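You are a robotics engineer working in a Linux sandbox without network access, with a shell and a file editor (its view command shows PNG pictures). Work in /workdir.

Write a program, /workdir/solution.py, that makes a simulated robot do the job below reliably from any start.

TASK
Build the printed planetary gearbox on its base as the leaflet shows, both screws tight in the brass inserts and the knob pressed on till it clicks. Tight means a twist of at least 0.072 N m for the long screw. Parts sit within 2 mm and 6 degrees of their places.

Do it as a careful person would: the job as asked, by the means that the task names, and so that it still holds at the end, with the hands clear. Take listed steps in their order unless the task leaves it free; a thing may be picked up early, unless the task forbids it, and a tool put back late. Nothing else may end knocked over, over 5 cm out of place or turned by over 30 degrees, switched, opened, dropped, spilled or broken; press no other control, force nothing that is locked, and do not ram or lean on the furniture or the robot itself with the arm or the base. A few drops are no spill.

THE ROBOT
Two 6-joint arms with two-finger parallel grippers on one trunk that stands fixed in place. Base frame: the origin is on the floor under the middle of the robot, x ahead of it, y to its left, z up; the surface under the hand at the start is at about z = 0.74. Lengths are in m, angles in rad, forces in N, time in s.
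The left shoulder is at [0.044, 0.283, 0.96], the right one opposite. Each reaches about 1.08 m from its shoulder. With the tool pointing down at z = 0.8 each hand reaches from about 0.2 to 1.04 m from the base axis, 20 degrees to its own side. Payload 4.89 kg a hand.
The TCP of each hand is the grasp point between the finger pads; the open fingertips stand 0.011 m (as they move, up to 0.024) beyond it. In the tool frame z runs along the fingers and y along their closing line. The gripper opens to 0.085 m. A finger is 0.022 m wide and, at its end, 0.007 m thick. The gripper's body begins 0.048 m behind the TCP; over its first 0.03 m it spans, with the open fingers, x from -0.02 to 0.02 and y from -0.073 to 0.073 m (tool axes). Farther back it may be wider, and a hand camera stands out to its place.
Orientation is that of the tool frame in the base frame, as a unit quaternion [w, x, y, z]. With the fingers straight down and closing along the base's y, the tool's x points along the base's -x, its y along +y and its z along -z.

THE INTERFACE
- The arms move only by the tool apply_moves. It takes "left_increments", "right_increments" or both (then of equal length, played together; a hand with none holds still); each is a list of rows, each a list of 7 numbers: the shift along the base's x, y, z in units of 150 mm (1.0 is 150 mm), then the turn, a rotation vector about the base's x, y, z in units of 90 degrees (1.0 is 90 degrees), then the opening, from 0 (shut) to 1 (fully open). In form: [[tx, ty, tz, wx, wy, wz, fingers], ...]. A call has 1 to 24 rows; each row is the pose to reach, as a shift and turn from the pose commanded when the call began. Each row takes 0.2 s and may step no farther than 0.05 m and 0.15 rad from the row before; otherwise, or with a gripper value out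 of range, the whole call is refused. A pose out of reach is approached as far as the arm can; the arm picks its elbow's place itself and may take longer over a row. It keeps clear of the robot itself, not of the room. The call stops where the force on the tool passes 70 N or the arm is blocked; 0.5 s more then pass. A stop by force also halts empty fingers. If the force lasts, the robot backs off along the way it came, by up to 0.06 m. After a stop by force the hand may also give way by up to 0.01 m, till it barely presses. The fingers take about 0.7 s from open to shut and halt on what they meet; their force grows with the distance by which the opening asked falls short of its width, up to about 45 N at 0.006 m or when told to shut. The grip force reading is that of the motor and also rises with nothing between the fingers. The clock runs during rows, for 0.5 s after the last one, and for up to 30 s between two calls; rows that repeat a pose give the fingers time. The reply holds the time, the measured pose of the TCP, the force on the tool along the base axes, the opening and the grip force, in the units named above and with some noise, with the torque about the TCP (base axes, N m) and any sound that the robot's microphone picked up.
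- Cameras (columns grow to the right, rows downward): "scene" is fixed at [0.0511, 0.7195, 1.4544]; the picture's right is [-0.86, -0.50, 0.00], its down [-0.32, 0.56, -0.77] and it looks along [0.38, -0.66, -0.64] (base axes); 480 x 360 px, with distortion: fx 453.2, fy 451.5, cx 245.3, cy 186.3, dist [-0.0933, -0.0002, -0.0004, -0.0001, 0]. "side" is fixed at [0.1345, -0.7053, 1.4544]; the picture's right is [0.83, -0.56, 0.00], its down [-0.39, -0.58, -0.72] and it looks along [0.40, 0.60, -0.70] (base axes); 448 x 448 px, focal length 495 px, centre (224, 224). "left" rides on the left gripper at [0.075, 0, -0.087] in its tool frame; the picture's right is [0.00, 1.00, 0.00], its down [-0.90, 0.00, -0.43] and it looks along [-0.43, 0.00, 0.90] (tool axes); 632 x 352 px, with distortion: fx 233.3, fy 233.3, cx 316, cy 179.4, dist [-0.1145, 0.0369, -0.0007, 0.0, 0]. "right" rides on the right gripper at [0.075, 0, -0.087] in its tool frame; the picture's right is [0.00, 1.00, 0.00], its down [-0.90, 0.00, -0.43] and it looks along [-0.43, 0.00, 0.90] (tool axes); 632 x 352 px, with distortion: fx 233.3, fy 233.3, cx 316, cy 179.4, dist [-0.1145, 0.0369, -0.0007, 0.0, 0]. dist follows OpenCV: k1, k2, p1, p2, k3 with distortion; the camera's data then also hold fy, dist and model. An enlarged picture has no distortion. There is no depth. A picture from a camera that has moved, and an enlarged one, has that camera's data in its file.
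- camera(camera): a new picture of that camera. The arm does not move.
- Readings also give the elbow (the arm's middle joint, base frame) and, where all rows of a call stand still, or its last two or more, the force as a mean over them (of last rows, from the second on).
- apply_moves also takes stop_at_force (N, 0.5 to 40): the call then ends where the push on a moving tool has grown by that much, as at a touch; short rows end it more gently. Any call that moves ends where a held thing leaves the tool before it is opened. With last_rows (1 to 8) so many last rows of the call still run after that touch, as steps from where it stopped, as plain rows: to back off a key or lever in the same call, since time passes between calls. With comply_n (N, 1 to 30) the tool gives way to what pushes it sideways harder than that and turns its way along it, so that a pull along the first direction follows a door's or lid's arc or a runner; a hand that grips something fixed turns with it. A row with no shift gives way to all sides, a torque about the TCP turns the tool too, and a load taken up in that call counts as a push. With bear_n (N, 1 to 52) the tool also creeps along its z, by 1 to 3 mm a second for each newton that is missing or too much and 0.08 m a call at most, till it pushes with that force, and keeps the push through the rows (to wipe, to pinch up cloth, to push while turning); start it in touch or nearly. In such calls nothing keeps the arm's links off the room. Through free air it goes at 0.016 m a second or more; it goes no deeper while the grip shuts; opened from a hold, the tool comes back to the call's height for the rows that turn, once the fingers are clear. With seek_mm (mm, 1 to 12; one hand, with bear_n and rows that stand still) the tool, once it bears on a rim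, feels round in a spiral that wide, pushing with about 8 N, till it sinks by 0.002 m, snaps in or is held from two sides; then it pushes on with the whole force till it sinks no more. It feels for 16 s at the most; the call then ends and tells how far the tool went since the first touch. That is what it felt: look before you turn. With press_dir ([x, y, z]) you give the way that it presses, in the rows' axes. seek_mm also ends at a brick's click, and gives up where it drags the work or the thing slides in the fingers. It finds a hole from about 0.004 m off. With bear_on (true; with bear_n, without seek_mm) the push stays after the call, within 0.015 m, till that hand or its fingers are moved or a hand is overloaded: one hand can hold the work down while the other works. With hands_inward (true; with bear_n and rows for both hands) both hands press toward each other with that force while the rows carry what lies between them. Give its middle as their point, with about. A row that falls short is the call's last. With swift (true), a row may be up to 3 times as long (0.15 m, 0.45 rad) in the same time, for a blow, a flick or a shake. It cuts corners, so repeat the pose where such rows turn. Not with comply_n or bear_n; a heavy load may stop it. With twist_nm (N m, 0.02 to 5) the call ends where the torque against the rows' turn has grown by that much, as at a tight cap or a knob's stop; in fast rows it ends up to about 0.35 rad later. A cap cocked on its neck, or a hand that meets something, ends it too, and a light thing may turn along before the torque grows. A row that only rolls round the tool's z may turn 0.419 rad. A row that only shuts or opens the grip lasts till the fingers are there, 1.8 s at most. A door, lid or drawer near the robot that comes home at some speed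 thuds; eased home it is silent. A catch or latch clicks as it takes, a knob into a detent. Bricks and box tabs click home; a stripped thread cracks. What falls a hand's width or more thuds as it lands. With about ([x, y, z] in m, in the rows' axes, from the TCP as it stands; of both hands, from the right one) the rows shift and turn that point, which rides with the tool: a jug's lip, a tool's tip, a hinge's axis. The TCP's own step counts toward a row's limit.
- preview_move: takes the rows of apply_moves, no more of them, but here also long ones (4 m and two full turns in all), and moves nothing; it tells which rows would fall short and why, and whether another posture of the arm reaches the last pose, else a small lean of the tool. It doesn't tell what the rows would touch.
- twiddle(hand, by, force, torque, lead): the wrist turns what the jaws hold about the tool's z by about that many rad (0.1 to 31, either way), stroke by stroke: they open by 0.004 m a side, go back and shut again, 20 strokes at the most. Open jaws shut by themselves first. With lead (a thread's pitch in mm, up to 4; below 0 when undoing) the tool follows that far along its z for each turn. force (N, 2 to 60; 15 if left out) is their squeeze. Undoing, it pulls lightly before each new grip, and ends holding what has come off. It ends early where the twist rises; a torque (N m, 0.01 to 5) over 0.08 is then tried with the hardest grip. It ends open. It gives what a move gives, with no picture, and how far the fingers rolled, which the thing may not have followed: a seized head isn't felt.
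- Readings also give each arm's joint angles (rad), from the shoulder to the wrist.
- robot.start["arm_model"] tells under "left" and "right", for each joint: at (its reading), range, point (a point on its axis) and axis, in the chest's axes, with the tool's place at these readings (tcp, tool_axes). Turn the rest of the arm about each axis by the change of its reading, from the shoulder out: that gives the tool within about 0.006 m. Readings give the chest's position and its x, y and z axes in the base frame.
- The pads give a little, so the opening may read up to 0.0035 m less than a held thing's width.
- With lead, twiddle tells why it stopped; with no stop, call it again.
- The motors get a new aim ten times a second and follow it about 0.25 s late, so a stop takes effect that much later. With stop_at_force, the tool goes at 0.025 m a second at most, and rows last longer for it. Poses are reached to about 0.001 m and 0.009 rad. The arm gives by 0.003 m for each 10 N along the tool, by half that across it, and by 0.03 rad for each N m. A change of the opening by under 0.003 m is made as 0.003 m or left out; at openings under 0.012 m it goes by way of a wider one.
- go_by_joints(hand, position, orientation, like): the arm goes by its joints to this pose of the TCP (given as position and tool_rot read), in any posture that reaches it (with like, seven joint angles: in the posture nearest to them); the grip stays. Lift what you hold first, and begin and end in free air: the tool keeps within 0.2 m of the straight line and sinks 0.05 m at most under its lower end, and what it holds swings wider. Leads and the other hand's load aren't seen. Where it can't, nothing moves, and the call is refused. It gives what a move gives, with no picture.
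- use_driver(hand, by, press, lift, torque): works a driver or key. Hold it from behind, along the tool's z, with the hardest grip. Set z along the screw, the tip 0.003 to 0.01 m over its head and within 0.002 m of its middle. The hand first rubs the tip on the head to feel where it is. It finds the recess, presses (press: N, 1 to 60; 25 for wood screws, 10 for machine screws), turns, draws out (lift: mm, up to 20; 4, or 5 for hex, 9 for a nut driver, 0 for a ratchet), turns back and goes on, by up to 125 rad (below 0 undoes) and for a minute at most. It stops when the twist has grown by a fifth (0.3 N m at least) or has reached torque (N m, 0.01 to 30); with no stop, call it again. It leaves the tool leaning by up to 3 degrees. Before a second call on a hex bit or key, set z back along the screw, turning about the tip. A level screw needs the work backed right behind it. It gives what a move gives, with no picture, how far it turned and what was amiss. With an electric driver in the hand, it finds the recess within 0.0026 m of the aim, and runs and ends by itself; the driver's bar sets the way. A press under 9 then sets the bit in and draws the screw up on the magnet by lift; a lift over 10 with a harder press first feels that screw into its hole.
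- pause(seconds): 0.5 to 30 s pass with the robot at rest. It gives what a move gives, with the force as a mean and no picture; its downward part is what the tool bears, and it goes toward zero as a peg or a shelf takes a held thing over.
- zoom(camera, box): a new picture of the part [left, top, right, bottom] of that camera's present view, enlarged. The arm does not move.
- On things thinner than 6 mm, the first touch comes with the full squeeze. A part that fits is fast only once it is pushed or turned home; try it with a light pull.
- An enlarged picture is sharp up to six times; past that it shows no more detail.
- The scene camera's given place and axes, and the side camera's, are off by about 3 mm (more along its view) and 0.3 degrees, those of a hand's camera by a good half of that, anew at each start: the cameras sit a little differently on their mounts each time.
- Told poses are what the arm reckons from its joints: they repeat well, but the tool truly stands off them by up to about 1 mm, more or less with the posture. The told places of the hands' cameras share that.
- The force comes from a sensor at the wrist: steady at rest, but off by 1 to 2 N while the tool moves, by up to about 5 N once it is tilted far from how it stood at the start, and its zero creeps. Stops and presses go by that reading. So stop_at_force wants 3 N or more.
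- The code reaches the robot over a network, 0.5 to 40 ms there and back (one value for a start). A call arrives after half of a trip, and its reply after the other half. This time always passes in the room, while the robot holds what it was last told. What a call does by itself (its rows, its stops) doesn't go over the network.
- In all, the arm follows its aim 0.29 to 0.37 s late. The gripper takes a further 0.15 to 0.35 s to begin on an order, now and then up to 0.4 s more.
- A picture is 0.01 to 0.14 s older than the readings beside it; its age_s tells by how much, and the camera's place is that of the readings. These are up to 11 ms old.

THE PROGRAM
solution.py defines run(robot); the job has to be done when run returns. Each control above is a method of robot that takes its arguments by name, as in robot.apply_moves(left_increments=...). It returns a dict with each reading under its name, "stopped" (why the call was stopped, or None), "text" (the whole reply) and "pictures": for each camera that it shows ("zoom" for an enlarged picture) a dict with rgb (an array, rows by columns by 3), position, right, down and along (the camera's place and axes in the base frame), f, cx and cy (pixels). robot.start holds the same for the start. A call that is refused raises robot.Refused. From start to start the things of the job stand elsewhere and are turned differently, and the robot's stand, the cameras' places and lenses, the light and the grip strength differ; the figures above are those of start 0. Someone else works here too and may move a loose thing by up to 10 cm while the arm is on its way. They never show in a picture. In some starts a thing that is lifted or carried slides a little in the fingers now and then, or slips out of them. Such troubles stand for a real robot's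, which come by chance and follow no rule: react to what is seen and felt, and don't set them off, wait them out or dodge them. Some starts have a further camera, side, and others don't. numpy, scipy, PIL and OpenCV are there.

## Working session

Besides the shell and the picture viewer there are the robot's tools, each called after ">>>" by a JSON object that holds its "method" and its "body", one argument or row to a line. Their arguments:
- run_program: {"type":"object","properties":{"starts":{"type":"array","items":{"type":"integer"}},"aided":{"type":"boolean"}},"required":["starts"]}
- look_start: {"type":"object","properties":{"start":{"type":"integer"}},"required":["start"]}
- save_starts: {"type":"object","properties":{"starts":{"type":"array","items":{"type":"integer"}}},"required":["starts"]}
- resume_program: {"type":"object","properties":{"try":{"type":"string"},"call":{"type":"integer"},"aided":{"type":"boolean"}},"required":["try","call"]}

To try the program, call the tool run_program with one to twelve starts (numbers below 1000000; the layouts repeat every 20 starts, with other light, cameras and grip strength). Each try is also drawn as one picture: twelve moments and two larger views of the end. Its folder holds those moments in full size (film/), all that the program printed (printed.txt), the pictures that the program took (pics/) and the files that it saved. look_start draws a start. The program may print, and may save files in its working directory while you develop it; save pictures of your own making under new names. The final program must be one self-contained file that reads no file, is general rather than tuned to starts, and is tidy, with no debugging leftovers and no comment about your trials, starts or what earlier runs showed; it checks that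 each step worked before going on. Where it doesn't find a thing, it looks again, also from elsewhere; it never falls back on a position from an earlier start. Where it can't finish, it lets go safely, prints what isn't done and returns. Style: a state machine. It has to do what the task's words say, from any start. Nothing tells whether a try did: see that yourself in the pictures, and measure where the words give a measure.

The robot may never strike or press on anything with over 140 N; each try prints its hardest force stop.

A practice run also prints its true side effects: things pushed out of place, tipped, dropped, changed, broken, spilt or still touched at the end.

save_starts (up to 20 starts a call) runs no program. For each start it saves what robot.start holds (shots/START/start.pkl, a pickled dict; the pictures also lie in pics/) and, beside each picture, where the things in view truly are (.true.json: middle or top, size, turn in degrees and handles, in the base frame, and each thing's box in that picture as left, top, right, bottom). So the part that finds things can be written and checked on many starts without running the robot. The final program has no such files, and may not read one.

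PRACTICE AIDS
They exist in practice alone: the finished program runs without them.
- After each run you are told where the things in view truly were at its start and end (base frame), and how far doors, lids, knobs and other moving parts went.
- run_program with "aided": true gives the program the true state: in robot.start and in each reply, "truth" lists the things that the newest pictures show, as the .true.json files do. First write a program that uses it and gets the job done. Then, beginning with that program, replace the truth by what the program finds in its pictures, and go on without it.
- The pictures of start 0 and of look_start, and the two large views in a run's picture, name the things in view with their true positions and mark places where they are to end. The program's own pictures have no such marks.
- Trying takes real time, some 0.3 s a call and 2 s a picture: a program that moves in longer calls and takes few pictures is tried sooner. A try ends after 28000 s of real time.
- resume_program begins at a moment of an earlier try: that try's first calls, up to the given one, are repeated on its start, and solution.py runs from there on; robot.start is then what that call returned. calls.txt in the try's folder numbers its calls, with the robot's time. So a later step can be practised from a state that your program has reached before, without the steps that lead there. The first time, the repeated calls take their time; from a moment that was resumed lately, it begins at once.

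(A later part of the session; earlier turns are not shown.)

```bash
cd /workdir && cat src/f_hand.py src/g_room.py src/h_steps.py
```

```text
# ---------------------------------------------------------------- the hands

DOWN = pose(rotation=np.diag([-1.0, 1.0, -1.0]))
CAMERA_SEAT = pose((0.075, 0, -0.087)) @ lean(-0.445) @ spin(np.pi / 2)
FULL_WIDTH = 0.085
UPPER_ARM, FOREARM = 0.425, 0.392
GIVE = 0.3 * MM   # for each newton along the tool


class Trouble(Exception):
    """Something did not go as planned."""


def tip_length(width):
    """How far the fingertips stand beyond the TCP at this opening."""
    return np.sqrt(0.0575 ** 2 - (width / 2 - 0.0055) ** 2) - 0.033


def pointing_down(position, yaw=0.0):
    return pose(position) @ spin(yaw) @ DOWN


def finger_shape(width):
    """The fingers as they block the camera's sight, in the tool's frame."""
    half, tip = width / 2 / MM, tip_length(width) / MM
    shape = Shape()
    for side in (-1, 1):
        shape.box(11.5, 4.2, tip - 38, tip + 0.5, (0, side * (half + 3.5)))
        shape.box(9, 4, tip - 38, tip - 5, (0, side * (half + 10)))
        shape.box(18, 16, tip - 70, tip - 37, (0, side * (half + 14)))
    return shape


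def hand_points(width):
    """Points on the hand's surface in the tool's frame, each with the relative margin it needs."""
    half, tip = width / 2, tip_length(width)
    rows = [(x, half + y, tip, 1) for x in np.linspace(-0.011, 0.011, 6) for y in (0, 0.0035, 0.007)]
    rows += [(x, half + 0.013, tip - 0.006, 1) for x in np.linspace(-0.008, 0.008, 5)]
    rows += [(x, half + y, tip - 0.02, 1) for x in (-0.011, 0, 0.011) for y in (0, 0.007, 0.014)]
    rows += [(x, half + y, tip - 0.04, 1.5) for x in (-0.016, 0, 0.016) for y in (0, 0.012, 0.025)]
    rows += [(x, y, -0.048, 2) for x in (-0.02, 0, 0.02) for y in (0.01, 0.035)]
    rows += [(x, 0.07, -0.07 + 0.45 * width, 2) for x in (-0.013, 0.013)]
    rows += [(x, y, -0.074, 2) for x in (-0.062, -0.04, 0.065, 0.085) for y in (0.005, 0.023)]
    rows += [(0.102, y, -0.088, 2) for y in (0.005, 0.023)]
    rows += [(0.04 * np.cos(a), 0.04 * np.sin(a), z, 2) for a in (0.3, 1.1, 2.0, 2.8) for z in (-0.095, -0.19)]
    rows = np.array(rows)
    return np.vstack([rows, rows * (1, -1, 1, 1)])


class Hand:
    """One arm with its gripper and its camera."""

    def __init__(self, robot, name):
        self.robot, self.name = robot, name
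        self.side = 1 if name == "left" else -1
        self.load = None         # the thing that is held
        self.grasp = None        # its pose in the tool's frame, as last measured
        self.first_grasp = None  # the same when it was gripped or had last moved in the fingers
        self.heard = ""
        self.bias = np.zeros(3)  # from the position that is read to the one that goes with the pictures
        self.read(robot.start)
        self.aim, self.opening = self.tool, FULL_WIDTH
        self.shoulder = np.add(robot.start["chest position"], robot.start["arm_model"][name]["point"][0])
        self.lens = robot.start["pictures"][name]
        self.mount = np.zeros(7)

    @property
    def held(self):
        return self.tool @ self.grasp

    def read(self, reply):
        w, x, y, z = reply[self.name + "_tool_rot"]
        self.tool = pose(reply[self.name + "_position"] + self.bias, Rotation.from_quat([x, y, z, w]).as_matrix())
        self.width = reply[self.name + "_width"]
        self.force = np.array(reply.get(self.name + "_mean force", reply[self.name + "_force"]))
        self.heard += str(reply.get("heard") or "")
        if self.load and self.width < self.opening + 1.5 * MM:
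            self.load.place = shift(z=TABLE - self.held[2, 3]) @ self.held
            self.load.lost = self.load.has_fallen = True
            self.load, self.aim = None, self.tool
            raise Trouble("it slipped out of the fingers")

    def rest(self):
        """Waits a moment and goes on from where the tool then stands."""
        self.read(self.robot.pause(seconds=0.5))
        self.aim = self.tool

    def take(self, thing):
        """Notes that the fingers have closed on a thing, which centres it between them."""
        self.load, grasp = thing, inverse(self.tool) @ thing.place
        self.grasp = self.first_grasp = shift(y=-carry(grasp, thing.kind.middle)[1]) @ grasp

    def heading(self, tool):
        """The tool's yaw, counted so that it runs through the wrist's range without a jump."""
        middle = -0.5 * self.side
        return middle + wrap(yaw_of(tool @ DOWN) - middle)

    def strain(self, tool):
        """The cost of rolling the wrist away from its easiest heading."""
        return 0.5 * abs(self.heading(tool) + 0.3 * self.side)

    def joints(self, tool):
        """For a tool pose: the direction across the arm's plane, the first wrist joint, and its place in the plane."""
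        centre = carry(tool, -0.242 * UP)
        x, y, _ = centre - self.shoulder
        pan = np.arctan2(y, x) + self.side * np.arcsin(min(0.134 / np.hypot(x, y), 1))
        across = np.array([-np.sin(pan), np.cos(pan), 0])
        wrist = centre - 0.1 * unit(np.cross(tool[:3, 2], across))
        return across, wrist, (wrist - self.shoulder) @ np.cross(across, UP), wrist[2] - self.shoulder[2]

    def reaches(self, tool):
        """Whether the arm gets to a pose, clear of the trunk and of the other arm in its parking place."""
        across, _, out, up = self.joints(tool)
        roll = np.arccos(np.clip(-tool[:3, 0] @ unit(np.cross(tool[:3, 2], across)), -1, 1))
        x, y, _ = carry(tool, [(0, 0, 0), (0, 0, -0.242)]).T
        return (0.155 < np.hypot(out, up) < 0.805 and out > 0.06 and abs(tool[:3, 2] @ across) < 0.85 and roll < 2.7
                and x.min() > 0.19 and (-self.side * y < 0.21 + np.maximum(x - 0.3, 0)).all())

    def arm_points(self, tool):
        """Points under the wrist's housings and the forearm for a tool pose, with their relative margins."""
        across, wrist, out, up = self.joints(tool)
        ahead, distance = np.cross(across, UP), np.hypot(out, up)
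        cosine = (UPPER_ARM ** 2 + distance ** 2 - FOREARM ** 2) / (2 * UPPER_ARM * distance)
        slope = np.arctan2(up, out) + np.arccos(np.clip(cosine, -1, 1))
        elbow = self.shoulder + UPPER_ARM * (np.cos(slope) * ahead + np.sin(slope) * UP)
        end, centre = wrist + self.side * 0.13 * across, carry(tool, -0.242 * UP)
        points = [end + 0.085 * unit(grid(1, 0.5) - 0.6 * UP)]
        for start, stop, aside, radius in ((end, (end + elbow) / 2, across, 0.07), (wrist, centre, across, 0.05),
                                           (wrist, end + self.side * 0.04 * across, ahead, 0.055)):
            axis = np.linspace(start, stop, 2 + int(np.linalg.norm(stop - start) / 0.035))
            points += [axis + radius * (np.sin(angle) * aside - np.cos(angle) * UP) for angle in np.linspace(-1, 1, 5)]
        return np.pad(np.vstack(points), ((0, 0), (0, 1)), constant_values=2)

    def body_points(self, tool, width):
        """Points on the hand and under the arm for a tool pose, with their relative margins."""
        rows = hand_points(width)
        return np.vstack([np.column_stack([carry(tool, rows[:, :3]), rows[:, 3]]), self.arm_points(tool)])

    def line(self, start, goal, step=0.04):
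        """Poses from one tool pose to another, at most a step apart."""
        yaws = np.array([self.heading(start), self.heading(goal)])
        leans = np.array([swing(-start[:3, 2]), swing(-goal[:3, 2])])
        places = np.array([start[:3, 3], goal[:3, 3]])
        angle = abs(yaws[1] - yaws[0]) + np.linalg.norm(leans[1] - leans[0])
        count = max(1, int(np.ceil(max(np.linalg.norm(places[1] - places[0]) / step, angle / 0.135))))
        return [pose(mix @ places, turn(mix @ leans)) @ spin(mix @ yaws) @ DOWN
                for mix in np.linspace((1, 0), (0, 1), count + 1)[1:]]

    def play(self, poses, **options):
        """Moves the tool through the poses. Returns whether it got through without being stopped."""
        while poses:
            batch = poses[:24]
            rows = [[*((p[:3, 3] - self.aim[:3, 3]) / 0.15), *(turn_vector(p @ inverse(self.aim)) / (np.pi / 2)),
                     self.opening / FULL_WIDTH] for p in batch]
            reply = self.robot.apply_moves(**{self.name + "_increments": np.array(rows).tolist()}, **options)
            self.read(reply)
            if not reply["stopped"]:
                self.aim, poses = batch[-1], poses[24:]
                continue
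            nearest = int(np.argmin([np.linalg.norm(p - self.tool) for p in batch]))
            if "held thing" in reply["stopped"]:
                # Fingers that only stood on something have left it; a true loss shows in their width.
                poses = poses[nearest:]
                self.rest()
            else:
                self.aim = shift(z=(self.tool - batch[nearest])[2, 3]) @ batch[nearest]
                return False
        return True

    def go(self, *goals, step=0.04, **options):
        """Moves along straight lines through the goals and comes to rest. Returns whether it got there."""
        poses = [self.aim]
        for goal in goals:
            poses += self.line(poses[-1], goal, step)
        arrived = self.play(poses[1:] + poses[-1:] * 2, **options)
        error = self.tool - self.aim
        force = np.linalg.norm(self.force)
        if np.linalg.norm(error[:3, 3]) > 1.5 * (MM + GIVE * force) or np.linalg.norm(error[:3, :3]) > 0.025 + force / 100:
            self.aim = self.tool
        return arrived and np.linalg.norm(error[:3, 3]) < 12 * MM

    def rise(self, height, step=0.02):
        return self.go(shift(z=height) @ self.aim, step=step)

    def bear(self, force, rows=8, **options):
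        """Lets the tool creep down until it pushes with the force."""
        self.play([self.aim] * rows, bear_n=force, press_dir=[0, 0, -1], **options)
        self.aim = shift(z=-GIVE * max(self.force[2], 0)) @ self.tool

    def stir(self, radius):
        """Takes the tool twice round in a small level circle and back to its middle."""
        circle = [shift(radius * np.cos(angle), radius * np.sin(angle)) for angle in np.linspace(0, 4 * np.pi, 21)]
        self.play([offset @ self.aim for offset in circle] + [self.aim] * 3)

    def set_fingers(self, width):
        self.opening = min(width, FULL_WIDTH)
        self.play([self.aim] * 3)

    def settle(self, goal, point, tolerance, tries=6):
        """Nudges the tool until a point of its frame stands, seen from above, where the goal has it."""
        wanted = carry(goal, point)
        for attempt in range(tries):
            error = wanted - carry(self.tool, point)
            if np.hypot(*error[:2]) < tolerance * (1 + attempt / 6) or error[2] < -1.8 * MM:
                return
            aim = pose(0.7 * error) @ self.aim
            self.play([shift(z=2 * MM) @ aim, aim, aim, aim])

    def look(self, points, margin, blinds=()):
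        """An enlarged picture of one or more points, with a margin around them."""
        lens, size = self.lens, np.array(self.lens["rgb"].shape[1::-1])
        local = carry(inverse(self.tool @ CAMERA_SEAT), np.atleast_2d(points))
        low, high = ((local[:, :2] - margin) / local[:, 2:]).min(0), ((local[:, :2] + margin) / local[:, 2:]).max(0)
        half = size / np.clip((size / (high - low)).min() / lens["f"], 1.3, 6) / 2
        ray = (low + high) / 2
        focal = lens["f"] * (1 + np.dot(lens.get("dist", (0, 0))[:2], (ray @ ray, (ray @ ray) ** 2)))
        middle = np.clip(ray * focal + (lens["cx"], lens["cy"]), half, size - half)
        box = [*(middle - half).tolist(), *(middle + half).tolist()]
        picture = self.robot.zoom(camera=self.name, box=box)["pictures"]["zoom"]
        drift = (camera_pose(picture) @ inverse(CAMERA_SEAT) - self.tool)[:3, 3]
        self.bias, self.tool, self.aim = self.bias + drift, pose(drift) @ self.tool, pose(drift) @ self.aim
        return View(picture, self.mount, [(finger_shape(self.width), self.tool), *blinds])

    def look_past(self, points, margin):
        """An enlarged picture of something beyond the thing that is held."""
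        return self.look(points, margin, [(self.load.kind.shape, self.held)] if self.load else [])

    def measure_grasp(self):
        """Measures how the held thing sits in the fingers; it may have slid or turned in them."""
        kind, hull = self.load.kind, self.load.kind.hull
        ends = [hull[hull[:, 2] > 0.2], hull[hull[:, 2] < 0.125]] if kind is DRIVER else [hull]
        views = [self.look(carry(self.held, points), 9 * MM) for points in ends]
        found, has_moved = fit_held(kind, views, self.tool, self.first_grasp)
        if found.share < 0.75 * kind.sure:
            raise Trouble("it is not clear how it sits in the fingers")
        self.grasp = inverse(self.tool) @ found.place
        if has_moved:
            self.first_grasp = self.grasp


# ---------------------------------------------------------------- keeping clear

class Thing:
    def __init__(self, kind, place, lost=False):
        self.kind, self.place = kind, place
        self.lost = lost   # whether it has to be looked for
        self.has_fallen = False

    @property
    def middle(self):
        return carry(self.place, self.kind.middle)

    @property
    def centre(self):
        return carry(self.place, UP * self.kind.height / 2)

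    @property
    def top(self):
        return carry(self.place, UP * self.kind.height)

    @property
    def hull(self):
        return carry(self.place, self.kind.hull)

    @property
    def blind(self):
        return self.kind.shape, self.place


def height_map(things):
    """How high the things stand over each cell of the table; 0 where there is none."""
    heights = np.zeros(MAP_POINTS.shape[:2], np.float32)
    for thing in things:
        for hull in thing.kind.shape.hulls():
            points = carry(thing.place, hull)
            cells = np.round((points[:, :2] - AREA[0]) / MAP_CELL).astype(np.int32)
            low = np.maximum(cells.min(0), 0)
            patch = heights[low[0]:max(cells[:, 0].max() + 1, 0), low[1]:max(cells[:, 1].max() + 1, 0)]
            if patch.size:
                solid = np.zeros(patch.shape, np.float32)
                cv2.fillConvexPoly(solid, cv2.convexHull((cells - low)[:, ::-1].copy()), points[:, 2].max())
                np.maximum(patch, solid, out=patch)
    return heights


class Room:
    """Where a survey shows the bare table, and cautious heights for whatever it shows beside the known things."""

    def __init__(self, survey, things):
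        known = cv2.dilate(height_map(things), np.ones((13, 13))) > 0
        inside = depth_map(survey.covered & ~known)
        self.bare = survey.bare
        self.guessed = np.where(inside > 2 * MM, TABLE + np.minimum(3 * inside, 0.26), 0).astype(np.float32)


class Relief:
    """The heights over the table at one moment."""

    RADII = np.repeat([0, 1, 2, 3, 4.5, 6, 8, 10], 10) * MM
    STENCIL = RADII[:, None] * np.array([(np.cos(a), np.sin(a)) for a in np.arange(80) * 0.64])

    def __init__(self, room, things):
        self.bare, self.known = room.bare, height_map(things)
        self.heights = np.maximum(self.known, room.guessed)

    def gap(self, rows, heights):
        """How far (to 12 mm) the points could shift sideways without touching; below 0 if they touch."""
        margin = rows[:, 3:]
        ground = np.maximum(heights[map_cells(rows[:, None, :2] + self.STENCIL * margin[..., None])], TABLE)
        hits = ground > rows[:, 2:3] - (margin - 1) * 6 * MM
        if hits[:, 0].any():
            return -hits[:, 0].sum() * MM
        return self.RADII[hits.any(0)].min() if hits.any() else 12 * MM

    def allows(self, hand, tool):
        """Whether the arm gets to a pose without touching the table or a known thing. It would not feel that."""
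        return hand.reaches(tool) and self.gap(hand.arm_points(tool), self.known) > 5 * MM

    def cramp(self, hand, tool, width):
        """The cost of the little room that a hand has at a pose."""
        gap = self.gap(hand.body_points(tool, width), self.heights)
        return 12 * MM / gap if gap > 0 else 25 - gap / MM

    def is_clear(self, hand, tool):
        """Whether the hand, with what it holds, is well clear of everything at a pose."""
        rows = hand.body_points(tool, max(hand.width, hand.opening))
        if hand.load:
            held = carry(tool @ hand.grasp, hand.load.kind.hull)
            rows = np.vstack([rows, np.pad(held, ((0, 0), (0, 1)), constant_values=3)])
        return self.gap(rows, self.heights) >= 8 * MM

    def clear_above(self, hand, tool):
        """The pose, raised until the hand is well clear there."""
        while tool[2, 3] < 1.15 and not self.is_clear(hand, tool):
            tool = shift(z=0.01) @ tool
        return tool

    def free_spots(self, near, count):
        """Points on the bare table, far from everything on it and close to the given one."""
        room = depth_map(self.bare & (self.heights < TABLE))
        merit = np.minimum(room, 0.07) - 0.1 * np.linalg.norm(MAP_POINTS[..., :2] - near, axis=-1)
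        for _ in range(count):
            row, column = np.unravel_index(merit.argmax(), merit.shape)
            cv2.circle(merit, (int(column), int(row)), int(0.07 / MAP_CELL), -1, -1)
            yield MAP_POINTS[row, column]

    def lay(self, kind, centres, headings):
        """How rods come to rest on the known things: rows of centre, heading and tilt."""
        along, pitches = np.linspace(-0.5, 0.5, 53) * kind.height, np.linspace(-0.6, 0.6, 121)[:, None]
        ways = np.column_stack([np.cos(headings), np.sin(headings), 0 * headings])
        ground = np.maximum(self.known[map_cells(centres[:, None] + along[:, None] * ways[:, None])], TABLE)
        axis = ground + np.where(along > kind.height / 2 - 4 * MM, kind.width / 2, 2.5 * MM)
        is_under = np.abs(along) < kind.height / 2 * np.cos(pitches) + 0.5 * MM
        heights = ((axis[:, None] - along * np.tan(pitches)) * is_under).max(2)
        return np.column_stack([centres[:, :2], heights.min(1), headings, np.pi / 2 - pitches[heights.argmin(1), 0]])

    def grounds(self, point, reach):
        """The heights (mm over the table) on which a thing near a point is likeliest to lie."""
        around = np.maximum(self.known[map_cells(point + grid(reach, 4 * MM))], TABLE)
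        levels, counts = np.unique(np.round((around - TABLE) / MM), return_counts=True)
        return [level for level in levels[np.argsort(-counts)[:2]] if level < 110] or [0]


# ---------------------------------------------------------------- the leaflet

class Step:
    """One part to build in. Heights are in mm.

    seat: how high its lower end stands over the table when it is home
    entry: how far above its seat it may first touch
    slack: how far above its seat it is in far enough to be let go
    spot: where it stands on the base, or the number of a carrier's pin
    twist: how far (rad) it may be turned to and fro to make it go in
    press: the force (N) that pushes it home
    """

    def __init__(self, name, kind, seat, entry, slack, spot=(0, 0), twist=0.0, press=0.0):
        self.name, self.kind, self.spot, self.twist, self.press = name, kind, spot, twist, press
        self.seat, self.entry, self.slack = seat * MM, entry * MM, slack * MM


def planets(stage, seat):
    return [Step(f"planet {pin + 1} of stage {stage}", PLANET, seat, 11, 6, pin) for pin in range(3)]


STEPS = [
    Step("the bearing in the base", BEARING, 26, 4, 2.3, press=15),
    Step("the output carrier", OUTPUT_CARRIER, 17, 16, 5),
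    *planets(1, 41),
    *(Step(f"dowel {n + 1}", DOWEL, 10, 20, 11, spot) for n, spot in enumerate(DOWEL_HOLES)),
    Step("the lower ring", RING, 30, 58, 5),
    Step("the middle carrier", MIDDLE_CARRIER, 41, 12, 6, twist=0.25),
    *planets(2, 62),
    Step("the upper ring", RING, 54, 34, 5),
    Step("the sun gear", SUN, 62, 12, 6, twist=0.25),
    Step("the cover", COVER, 78, 26, 2),
    Step("the bearing in the cover", BEARING, 82, 22, 2.3, press=15),
    *(Step(f"screw {n + 1}", SCREW, 29, 57, 20, spot) for n, spot in enumerate(INSERTS)),
    Step("the screws tightened and the driver back in its block", DRIVER, 0, 64, 10),
    Step("the knob", KNOB, 93, 11, 6, press=38),
]
```

```bash
cd /workdir && cat src/i_bench.py
```

```text
# ---------------------------------------------------------------- the workbench

SURVEY_HEIGHT = 1.12
SURVEY_STATIONS = [(x, y) for x, way in ((0.575, 1), (0.335, -1)) for y in (-0.48, -0.25, 0.0, 0.2)[::way]]
CARRIERS = (OUTPUT_CARRIER, MIDDLE_CARRIER)
PLAIN = 0.62   # the share of agreeing edges that leaves no doubt


class Bench:
    """What is known about the table, how it is found out, and the ways of the hands over it."""

    def __init__(self, robot):
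        self.robot = robot
        self.left, self.right = Hand(robot, "left"), Hand(robot, "right")
        self.hand = self.left
        self.base = self.room = self.first_room = self.first_survey = None
        self.fixtures = {}   # the rack, the board and the driver's block
        self.loose = []      # the driver, and the parts that wait to be built in
        self.built = []      # parts that are home

    def things(self):
        return [self.base, *self.fixtures.values(), *self.loose, *self.built]

    def last(self, *kinds):
        return next(thing for thing in reversed(self.built) if thing.kind in kinds)

    def blinds(self):
        """What hides the lower end of a thing that stands in a hole."""
        return [thing.blind for thing in (self.base, *self.built, self.fixtures[RACK], self.fixtures[BLOCK])]

    def relief(self, without=None):
        away = (without, self.right.load, self.left.load)
        return Relief(self.room, [thing for thing in self.things() if thing not in away])

    # ------------------------------------------------------------ getting about

    def travel(self, hand, goal):
        """Takes a hand up, across and down to a pose, as low as is clear. To a far place it sinks on the way."""
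        relief, start, ways = self.relief(), max(hand.aim[2, 3], goal[2, 3]), []
        levels = [start, *np.arange(start + 0.02, 1.2, 0.02)]
        highest = [shift(z=levels[-1] - end[2, 3]) @ end for end in (hand.aim, goal)]
        for level in [*levels, *np.arange(start - 0.02, goal[2, 3] - 0.02, -0.02)]:
            ends = [shift(z=max(level - end[2, 3], 0)) @ end for end in (hand.aim, goal)]
            line = hand.line(*ends, 0.02)
            if all(relief.is_clear(hand, tool) for tool in [ends[0], *line]):
                ways.append(ends)
                if all(map(hand.reaches, line)):
                    ways = [ends]
                    break
        if not hand.go(*(ways[0] if ways else highest), goal, step=0.025 if hand.load else 0.04):
            raise Trouble("the hand did not get to its place")

    def hover(self, hand, *tools):
        """Takes a hand to one of the poses, raised until it is clear there. The first is preferred, then low ones."""
        relief = self.relief()
        tools = [relief.clear_above(hand, tool) for tool in tools]
        costs = [tool[2, 3] + 0.05 * (i > 0) + 0.002 * i if hand.reaches(tool) else np.inf
                 for i, tool in enumerate(tools)]
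        if min(costs) == np.inf:
            raise Trouble("the place is out of the hand's reach")
        self.travel(hand, tools[np.argmin(costs)])

    def look_at(self, point, yaw, margin, back=0.075, blinds=()):
        """A picture of a point from above, with the tool that far back from it if the arm gets there."""
        over = np.r_[point[:2], max(point[2] + 0.085, 0.86)]
        offsets = (-back, 0), (-0.04, 0.05), (-0.04, -0.05), (0, 0.06), (0, -0.06), (0.04, 0)
        self.hover(self.hand, *(pointing_down(over, yaw) @ shift(x, y) for x, y in offsets),
                   *(pointing_down(over + (x, 0, 0.04)) for x in (0.08, 0.13)))
        return self.hand.look(point, margin, blinds)

    def park(self, hand):
        raised = shift(z=max(1.13 - hand.aim[2, 3], 0)) @ hand.aim
        if not hand.go(raised, pointing_down((0.35, 0.68 * hand.side, 1.15))):
            raise Trouble("the hand did not get out of the way")

    def use(self, hand):
        if hand is not self.hand:
            self.park(self.hand)
            self.hand = hand

    # ------------------------------------------------------------ learning the table

    def take_survey(self, aside=0.0):
        self.use(self.right)
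        hand, views = self.right, []
        hand.opening = FULL_WIDTH
        hand.rise(SURVEY_HEIGHT - hand.aim[2, 3], 0.04)
        for x, y in np.add(SURVEY_STATIONS, (0.4 * aside, -aside)):
            hand.go(pointing_down((x, y, SURVEY_HEIGHT)))
            views.append(hand.look((x + 0.006, y, TABLE), 0.215))
        return Survey(views)

    def find_driver(self, survey):
        """Looks closely at the tall blue thing in a survey. Notes where its block is and returns the driver's pose."""
        for spot, _ in survey.spots(DRIVER, 2):
            views = []
            for y in (0.07, -0.07):
                self.right.go(pointing_down((spot[0] + 0.01, spot[1] + y, SURVEY_HEIGHT)))
                views.append(self.right.look([spot + 0.09 * UP, spot - 0.1 * UP], 0.065))
            places = [shift(*spot[:2], TABLE) @ spin(angle) for angle in np.arange(0, np.pi, 0.1)]
            driver = best_fit(locate(DRIVER, views, start, doubts(5, 2, 0.03, 0.05), 3 * MM)
                              for start in best_of(DRIVER.shape, views, places, grid(0.03, 2.5 * MM), 2.5 * MM, 3))
            for view in views:
                view.blinds.append((DRIVER.shape, driver.place))
            block = locate(BLOCK, views, shift(z=TABLE - driver.place[2, 3]) @ upright(driver.place), doubts(5, 0, 0, 0.8))
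            if driver.share > DRIVER.sure and block.share > BLOCK.sure:
                self.fixtures[BLOCK] = Thing(BLOCK, block.place)
                return driver.place
        raise Trouble("the driver is not to be seen in its block")

    def find_fixtures(self, survey):
        """Notes where the rack and the board are. What stands on them goes with them."""
        racks = [[place] for place in survey.find(RACK)]
        boards = [[shift(*place[:2, 3], TABLE) @ spin(angle) @ shift(-x * MM, -y * MM)
                   for angle in np.arange(0, 2 * np.pi, 0.05) for x, y in BEARING_PEGS]
                  for place in survey.find(BEARING, 2)]
        for kind, guesses in ((RACK, racks), (BOARD, boards)):
            if not guesses:
                continue
            found, known = best_fit(survey.measure(kind, poses, 3 * MM) for poses in guesses), self.fixtures.get(kind)
            if known is None:
                self.fixtures[kind] = Thing(kind, found.place)
            elif found.share > survey.measure(kind, [known.place]).share + 0.1:
                for thing in self.loose:
                    if height_map([known])[map_cells(thing.centre)] > 0:
                        thing.place = found.place @ inverse(known.place) @ thing.place
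                known.place = found.place

    def find_things(self, survey, driver, kinds):
        """Notes the driver, what the rack and the board hold, the parts of these kinds, and whatever else is there."""
        for kind in (RACK, BOARD):
            self.fixtures[kind].place = survey.measure(kind, [self.fixtures[kind].place]).place
        self.loose = [Thing(kind, self.fixtures[RACK].place @ shift(x * MM, 0, 6 * MM))
                      for kind, x in zip((DOWEL, DOWEL, SCREW, SCREW), RACK_SLOTS)]
        self.loose += [Thing(BEARING, self.fixtures[BOARD].place @ shift(x * MM, y * MM, 13 * MM)) for x, y in BEARING_PEGS]
        self.loose.append(Thing(DRIVER, driver))
        for kind in kinds:
            self.loose += [Thing(kind, place) for place in survey.find(kind, sum(step.kind is kind for step in STEPS))]
        self.room = Room(survey, self.things())

    def calibrate(self, hand):
        """Finds out how a hand's camera truly sits, from views of the bare base."""
        self.use(hand)
        top, relief, views = self.base.top, self.relief(), []
        for yaw, back, height in ((0, -0.075, 0.13), (0, 0.02, 0.09), (0.7, 0, 0.18), (1.4, -0.06, 0.1), (-1, 0, 0.1)):
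            tool = relief.clear_above(hand, pointing_down(top + UP * height, -hand.side * yaw) @ shift(back))
            if hand.reaches(tool):
                self.travel(hand, tool)
                views.append(hand.look(top, 0.05))
        if len(views) < 3:
            raise Trouble("the base is out of the hand's reach")
        mount, place = calibrate(views, BASE.shape, self.base.place)
        if fit(BASE.shape, views, place, doubts(0.1, 0.1)).share < 0.5:
            raise Trouble("the base is not where it was")
        hand.mount, self.base.place = mount, place

    def inspect(self, part, point):
        """Looks closely, from three sides, for a part that lies near a point."""
        kind, relief = part.kind, self.relief(part)
        over = pointing_down((point[0] + 0.075, point[1], 0.9))
        if not relief.allows(self.hand, over):
            self.use(self.right if relief.allows(self.right, over) or point[1] < 0 else self.left)
        self.hand.opening = FULL_WIDTH
        grounds = relief.grounds(point, kind.size / 2)
        target = np.r_[point[:2], TABLE + grounds[0] * MM + kind.width / 2]
        blinds = [] if kind.stands else self.blinds()
        views = [self.look_at(target, yaw * self.hand.side, 0.65 * kind.size + 0.025, back, blinds)
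                 for yaw, back in ((0, 0.075), (-0.6, 0.0), (0.9, 0.01))]
        if kind.stands:
            return rummage(kind, views, target, grounds)
        return max(rummage(kind, views, target, []), find_rod(kind, views, relief, target), key=lambda found: found.share)

    def likely_places(self, part, aside):
        """The points at which a lost part may be: where it was, what a new survey shows, and on the gearbox."""
        kind = part.kind
        yield part.centre
        survey = self.take_survey(aside)
        self.find_fixtures(survey)
        self.room = Room(survey, self.things())
        ignored = (height_map([self.base]) > 0) | (self.first_room.guessed > TABLE + 0.06) | survey.shut_off
        points = [carry(place, UP * kind.height / 2) for place in survey.find(kind, 8)] if kind.mark else []
        points = [point for point in points if not ignored[map_cells(point)] and self.is_unclaimed(part, point)][:3]
        if aside == 0:
            points += [point for point, _ in survey.changes(self.first_survey, kind, ignored, 6)]
        yield from [*points, self.base.top, part.centre]

    def is_unclaimed(self, part, point):
        """Whether no other thing of the part's kind is known to be at a point."""
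        kind = part.kind
        return all(np.linalg.norm(point[:2] - thing.centre[:2]) > kind.width / 2 + 2 * MM
                   or abs(point[2] - thing.centre[2]) > max(kind.height, 20 * MM)
                   for thing in self.things() if thing.kind is kind and thing is not part)

    def hunt(self, part, aside, sure):
        """The pose of a part that is not where it was known to be."""
        finds = []
        for point in self.likely_places(part, aside):
            try:
                found = self.inspect(part, point)
            except Trouble:
                continue
            if found.share > sure and self.is_unclaimed(part, carry(found.place, UP * part.kind.height / 2)):
                finds.append(found)
                if found.share > min(part.kind.sure + 0.15, PLAIN):
                    break
        if not finds:
            raise Trouble("it is not to be seen")
        return max(finds, key=lambda found: found.share).place

    # ------------------------------------------------------------ the gearbox

    def stack_shape(self):
        """The base with those of its parts that cannot turn or shift on it."""
        shape, back = BASE.shape, inverse(self.base.place)
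        for thing in self.built:
            offset = carry(back, thing.place[:3, 3])
            if thing.kind in (BEARING, RING, COVER):
                shape = shape.plus(thing.kind.shape, offset * UP)
            elif thing.kind in CARRIERS:
                shape = shape.plus(Shape().cylinder(23, 16, 35), offset * UP)
        return shape

    def deck(self):
        """The uppermost of the gearbox's square parts."""
        return [thing for thing in (self.base, *self.built) if thing.kind in (BASE, RING, COVER)][-1]

    def move_stack(self, place):
        change = place @ inverse(self.base.place)
        for thing in (self.base, *self.built):
            thing.place = change @ thing.place

    def measure_stack(self, hand):
        """Looks at the gearbox and brings its pose up to date. Returns the picture."""
        view, shape = hand.look_past(self.deck().top, 0.05), self.stack_shape()
        shape = shape.above(self.deck().place[2, 3] - TABLE - 0.5 * MM)
        found = locate(BASE, [view], self.base.place, doubts(3, 0, 0, 0.04), shape=shape)
        if found.share < BASE.sure:
            self.base.lost = True
            raise Trouble("the gearbox is not where it was")
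        self.move_stack(found.place)
        return view

    def find_stack(self):
        """Looks for the gearbox from high up, all round where it was."""
        hand, shape, views = self.hand, self.stack_shape(), []
        for y in (-0.04, 0.04):
            self.hover(hand, shift(0.12, y, 0.17) @ pointing_down(self.deck().top))
            views.append(hand.look_past(self.deck().top, 0.18))
        places = [self.base.place @ spin(angle) for angle in np.arange(-1.5, 1.6, 0.1)]
        starts = best_of(shape, views, places, grid(0.12, 4 * MM), 4 * MM, 3)
        found = best_fit(locate(BASE, views, start, doubts(5, 0, 0, 0.08), shape=shape)
                         for start in [self.base.place, *starts])
        if found.share < BASE.sure:
            raise Trouble("the gearbox is not to be seen")
        self.move_stack(found.place)
        self.base.lost = False
```

```bash
cd /workdir && sed -n 1,300p src/j_build.py
```

```text
# ---------------------------------------------------------------- the job

HOVER = 0.075
TOOTH = np.pi / 6
BIT = UP * 5 * MM      # the bit's point in the driver's frame
THREAD = 4 * MM        # how far a screw sinks until it is tight
PECKS = 9              # tries to get a part in before it is measured anew
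PATIENCE = 9           # troubles in one step before the job is given up


def grip_styles(kind):
    """The ways in which the pads may lie on a thing, the plainest first: cost, and the tool in the thing's frame."""
    full, tip, styles = kind.middle[2] - kind.tips, tip_length(kind.width), []
    for angle in np.arange(-24, 25) * 0.125:
        margins = [0.011] + [margin for margin in (0.007, 0.0045, 0.003, 0.0016) if angle]
        for margin, side in sorted({(margin, side * (margin < 0.011)) for margin in margins for side in (-1, 1)}):
            depth = full if margin == 0.011 else min(full, margin)
            tool = pose(kind.middle) @ lean(angle) @ DOWN @ shift(side * (0.011 - margin), 0, depth - tip)
            beyond = max(kind.tips - carry(tool, [(-0.011, 0, tip), (0.011, 0, tip)])[:, 2].min(), 0)
            unseen = angle < 0 and not kind.stands   # the camera could not tell where a rod's end is
            styles.append((10 * abs(angle) + 0.6 * beyond / MM + 0.5 * (0.011 / margin - 1) + 3 * unseen, tool))
    return sorted(styles, key=lambda style: style[0])


def grip_frames(thing):
    """The thing's pose, turned about its axis in the ways in which the jaws can close on it."""
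    kind, place = thing.kind, thing.place
    if kind in (RING, COVER, DRIVER):
        angles = np.arange(0, 2 * np.pi, kind.period if tilt_of(place) < 0.5 else np.pi / 2)
    else:
        angles = np.arange(24) * np.pi / 12 + np.arctan2(place[2, 1], place[2, 0]) * (tilt_of(place) > 0.01)
    return [frame for frame in (place @ spin(angle) for angle in angles) if abs(frame[2, 1]) < 0.4]


def grip_width(kind):
    return max(kind.width + (12 if kind.period else 8) * MM, 14 * MM)


def free_width(kind):
    return max(kind.width + 5 * MM, 12.5 * MM)


def drawn_back(tool, height):
    return shift(z=height) @ tool @ shift(z=-0.05)


class Builder(Bench):
    """The state machine. Each state is a method that returns the name of the next state."""

    def __init__(self, robot):
        super().__init__(robot)
        self.index = 0
        self.troubles = 0
        self.part = None       # the thing being worked with
        self.approach = None   # the tool pose that grips it
        self.goal = None       # its pose when it is home
        self.early = 0.0       # how far above that the hand has to let it go
        self.entrance = None   # its pose just before it goes in
        self.failed = []       # hands and tool poses that did not work in this step
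        self.slack_screws = []
        self.steadying = False

    @property
    def step(self):
        return STEPS[min(self.index, len(STEPS) - 1)]

    @property
    def sure(self):
        """The share of the part's edges that must agree with the pictures. If it is hard to find, less will do."""
        return self.part.kind.sure * max(1 - 0.1 * self.troubles, 0.7)

    def run(self, state="survey"):
        while state:
            try:
                state = getattr(self, state)()
            except (Trouble, self.robot.Refused) as trouble:
                print(f"{self.step.name}: {trouble}")
                self.troubles += 1
                state = "recover" if self.troubles < PATIENCE else "give_up"

    # ------------------------------------------------------------ learning the table

    def survey(self):
        self.right.rise(max(SURVEY_HEIGHT - self.right.aim[2, 3], 0), 0.04)
        survey = self.take_survey(0.03 * (self.troubles % 3))
        bases, self.fixtures = survey.find(BASE), {}
        driver = self.find_driver(survey)
        self.find_fixtures(survey)
        if not bases or len(self.fixtures) < 3:
            raise Trouble("the base or a stand of the kit is not to be seen")
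        self.base = Thing(BASE, bases[0])
        self.find_things(survey, driver, [])
        self.calibrate(self.right)
        for view in survey.views:
            view.correct(self.right.mount)
        self.find_things(survey, driver, [*CARRIERS, PLANET, RING, SUN, COVER, KNOB])
        self.calibrate(self.left)
        self.first_survey, self.first_room, self.troubles = survey, self.room, 0
        return "choose"

    def search(self):
        part, aside = self.part, 0.04 * (self.troubles % 3 == 2)
        part.place = self.find_driver(self.take_survey(aside)) if part.kind is DRIVER else self.hunt(part, aside, self.sure)
        part.lost = False
        return "choose"

    # ------------------------------------------------------------ taking a part

    def distrust(self, hand, tool):
        """The cost of trying again what has failed."""
        return sum(2 + 5 * (np.linalg.norm(tool - other) < 0.5) for failer, other in self.failed
                   if failer is hand and apart(tool, other) < 0.05)

    def best_grasp(self, thing, hands, near=None):
        """The cost, hand and tool pose of the best way to grip a thing."""
        relief, width, frames = self.relief(thing), grip_width(thing.kind), grip_frames(thing)
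        seat = pointing_down(self.seat_of(self.step)[:3, 3] + UP * (thing.kind.tips + 0.024))
        handicaps = {hand: 2 * (hand is not self.hand) + (hand is self.left) + 20 * (not relief.allows(hand, seat))
                     for hand in hands}
        best = np.inf, None, None
        for style_cost, style in grip_styles(thing.kind):
            if style_cost > best[0]:
                break
            for frame, hand in itertools.product(frames, hands):
                tool = frame @ style
                cost = style_cost + 10 * abs(frame[2, 1]) + handicaps[hand]
                if tool[2, 2] > -0.45 or cost > best[0]:
                    continue
                cost += hand.strain(tool) + self.distrust(hand, tool)
                cost += 0 if near is None else 8 * np.linalg.norm(tool - near)
                if cost < best[0] and hand.reaches(tool @ shift(z=-HOVER)) and relief.allows(hand, tool):
                    cost += max(relief.cramp(hand, tool @ shift(z=-back), width) for back in (0, 0.015, 0.04))
                    best = min(best, (cost, hand, tool), key=lambda option: option[0])
        return best

    def choose(self):
        """Picks the part for the step, and the hand and the grip that suit it best."""
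        if self.index == len(STEPS):
            return "finish"
        kind = self.step.kind
        if not any(thing.kind is kind for thing in self.loose):
            self.loose.append(Thing(kind, shift(*self.base.top[:2], TABLE), lost=True))
        parts = [thing for thing in self.loose if thing.kind is kind]
        parts = [thing for thing in parts if thing.has_fallen] or parts
        self.part = next((thing for thing in parts if thing.lost), None)
        if self.part:
            return "search"
        plans, hands = [], [self.right] if kind is DRIVER else [self.left, self.right]
        for thing in parts:
            flips = int(kind.either_way and tilt_of(thing.place) > 1.2)
            for thing.place in [thing.place] + [thing.place @ shift(z=kind.height) @ lean(np.pi)] * flips:
                plans.append((*self.best_grasp(thing, hands), thing, thing.place))
        _, hand, self.approach, self.part, self.part.place = min(plans, key=lambda plan: plan[0])
        if hand is None:
            self.part.lost = True
            raise Trouble("no hand reaches it")
        self.use(hand)
        return "pick"

    def measure_part(self):
        """Measures the part from above and from where the hand will come."""
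        hand, part, kind = self.hand, self.part, self.part.kind
        is_tilted = tilt_of(part.place) > 0.2
        in_hole = not (kind.stands or is_tilted)
        blinds, relief = self.blinds() if in_hole else [], self.relief(part)
        margin = 0.7 * (kind.size if is_tilted else kind.width) + 0.015
        views = [self.look_at(part.top if in_hole else part.centre, hand.heading(self.approach), margin, blinds=blinds)]
        self.travel(hand, self.approach @ shift(z=-HOVER))
        views.append(hand.look(part.middle, margin + min(kind.height, 0.08) / 6, blinds))
        if in_hole:
            found = locate(kind, views, part.place, doubts(5, 0.7, 0.02, 0.1 if kind.period else 0))
        elif kind.stands:
            found = locate(kind, views, part.place, doubts(5, 0.7 + 1.3 * is_tilted, 0.3, 0.1 * bool(kind.period or is_tilted)))
        else:
            found = trace(kind, views, relief, part.centre, np.arctan2(part.place[1, 2], part.place[0, 2]))
        if kind.stands and found.share < min(kind.sure + 0.15, PLAIN):
            other = rummage(kind, views, part.centre, relief.grounds(part.centre, kind.size / 2))
            found = other if other.beats(found) else found
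        has_gone = kind.stands and fit(kind.shape, views[-1:], found.place, doubts(0.3, 0.3)).share < self.sure / 2
        if has_gone or found.share < self.sure or not self.is_unclaimed(part, carry(found.place, UP * kind.height / 2)):
            part.lost = True
            raise Trouble("it is not where it was")
        place = found.place
        part.place = upright(place @ pose(kind.middle)) @ pose(-kind.middle) if tilt_of(place) < 0.1 else place
        if kind.teeth:
            part.place = to_tooth(kind, views, part.place)

    def pick(self):
        hand, part, kind = self.hand, self.part, self.part.kind
        hand.opening = grip_width(kind)
        self.failed.append((hand, self.approach))
        self.measure_part()
        self.failed.pop()
        tool = self.best_grasp(part, [hand], self.approach)[2]
        if tool is None or np.linalg.norm(tool - self.approach) > 0.5:
            raise Trouble("it does not lie as it seemed to")
        self.failed.append((hand, tool))
        if not kind.stands and tilt_of(part.place) > 1:
            tool = shift(z=-1.5 * MM) @ tool   # the fingertips must touch the ground to get under a rod's middle
        hull = carry(inverse(tool) @ part.place, kind.hull)
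        near = tool @ shift(z=-min(tip_length(kind.width) - hull[:, 2].min() + 4 * MM, HOVER))
        if not hand.go(near):
            raise Trouble("the hand did not get to it")
        hand.settle(near, UP * tip_length(kind.width), 0.5 * MM)
        if not hand.go(shift(*(hand.aim - near)[:2, 3]) @ tool, step=3 * MM, stop_at_force=5):
            if np.linalg.norm((hand.tool - tool)[:3, 3]) > 1.8 * MM:
                raise Trouble("the fingers met something")
        hand.set_fingers(kind.width - 3 * MM if kind is BEARING else 0)
        if not max(kind.width - 4 * MM, hand.opening + 1.5 * MM) < hand.width < kind.width + 2 * MM:
            part.lost = True
            raise Trouble("the fingers did not close on it")
        self.failed.pop()
        hand.take(part)
        hand.rise(0.04 if kind.stands else 0.075, 8 * MM)
        hand.measure_grasp()
        return "carry"

    # ------------------------------------------------------------ building it in

    def seat_of(self, step):
        if step.kind is DRIVER:
            return self.fixtures[BLOCK].place
        x, y = np.multiply(PINS[step.spot] if step.kind is PLANET else step.spot, MM)
        if step.kind is PLANET:
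            x, y, _ = carry(inverse(self.base.place) @ self.last(*CARRIERS).place, (x, y, 0))
        return self.base.place @ shift(x, y, step.seat)

    def turns_at(self, step):
        """The poses at its seat that the step's part may take. Gears are turned so that their teeth mesh."""
        seat, kind = self.seat_of(step), step.kind
        first, pitch = 0, kind.period if kind in (RING, COVER, DRIVER) else np.pi / 24
        if kind in (PLANET, MIDDLE_CARRIER, SUN):
            driven = yaw_of(inverse(self.base.place) @ self.last(*CARRIERS).place)
            first, pitch = (TOOTH / 2 - 2 * driven if kind is PLANET else 4 * driven), TOOTH
        return [seat @ spin(first + angle) for angle in np.arange(0, 2 * np.pi - 1e-6, pitch)]

    def best_goal(self, goals, slack, extra_cost):
        """Of poses for the held part the one that suits the hand best: cost, pose, and how early to let go."""
        hand, relief, best = self.hand, self.relief(), (np.inf, None, 0)
        for goal, early in itertools.product(goals, np.linspace(0, slack, 6)):
            tool = shift(z=early) @ goal @ inverse(hand.grasp)
            cost = hand.strain(tool) + 6 * early / slack + extra_cost(goal)
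            if cost < best[0] and hand.reaches(shift(z=0.1) @ tool) and relief.allows(hand, tool):
                cost += relief.cramp(hand, shift(z=0.5 * MM) @ tool, free_width(self.part.kind))
                best = min(best, (cost, goal, early), key=lambda option: option[0])
        return best

    def awkwardness(self, goal):
        """The middle carrier's pins are kept away from the dowels; the driver goes back as it stood."""
        if self.part.kind is MIDDLE_CARRIER:
            return 8 * abs(wrap(yaw_of(inverse(self.base.place) @ goal) - np.pi / 4 - np.pi / 6, np.pi / 3))
        if self.part.kind is DRIVER:
            return 10 * abs(yaw_of(inverse(self.part.place) @ goal))
        return 0

    def measure_carrier(self, view):
        top, count = self.last(*CARRIERS), self.step.spot
        shape = top.kind.shape
        for pin in range(count):
            shape = shape.plus(PLANET.shape, np.r_[PINS[pin], 0] * MM + UP * (top.kind.height - 11 * MM))
        top.place = locate(top.kind, [view], top.place, doubts(2, 0.1, 0.002, 0.5), 2 * MM, shape).place
        for pin in range(count):
            self.built[pin - count].place = self.seat_of(STEPS[self.index - count + pin])

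    def dowel_drift(self, view):
        """How far the dowels' tops stand from where they would if the dowels did not lean in their holes."""
        view.blinds += [thing.blind for thing in (self.base, *self.built) if thing.kind in (BASE, RING)]
        drifts = []
        for dowel in (thing for thing in self.built if thing.kind is DOWEL):
            found = fit(DOWEL.shape, [view], dowel.place, doubts(0.1, 0.3, 0.02), pivot=UP * 0.01)
            drifts.append((carry(found.place, UP * DOWEL.height) - dowel.top)[:2] * (found.share > DOWEL.sure))
        return np.mean(drifts, axis=0)

    def measure_block(self):
        block = self.fixtures[BLOCK]
        found = locate(BLOCK, [self.hand.look_past(block.top, 0.05)], block.place, doubts(3, 0, 0, 0.03), 8 * MM)
        if found.share < BLOCK.sure:
            raise Trouble("the block is not where it was")
        block.place = found.place

    def carry(self):
        """Holds the part over its place, so far back that the camera sees both, and measures both."""
        hand, step, kind = self.hand, self.step, self.part.kind
        leaning = np.arccos(np.clip(-hand.grasp[2, 2], -1, 1))
        if kind is DRIVER and self.slack_screws and leaning < 0.12:
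            return "drive" if self.steadying else "steady"
        cost, self.goal, self.early = self.best_goal(self.turns_at(step), 0.85 * step.slack, self.awkwardness)
        if kind is not DRIVER and leaning > 0.1 and (cost > 25 or (kind.teeth and leaning > 0.6)):
            return "set_down"
        if self.goal is None:
            raise Trouble("the hand does not reach its place")
        over = shift(z=step.entry + 0.045) @ self.goal @ inverse(hand.grasp)
        self.hover(hand, over @ shift(-min(kind.width / 2 + 11 * MM, 0.04)), shift(z=0.03) @ over)
        hand.measure_grasp()
        drift = 0, 0
        if kind is DRIVER:
            self.measure_block()
        else:
            view = self.measure_stack(hand)
            if kind is PLANET:
```

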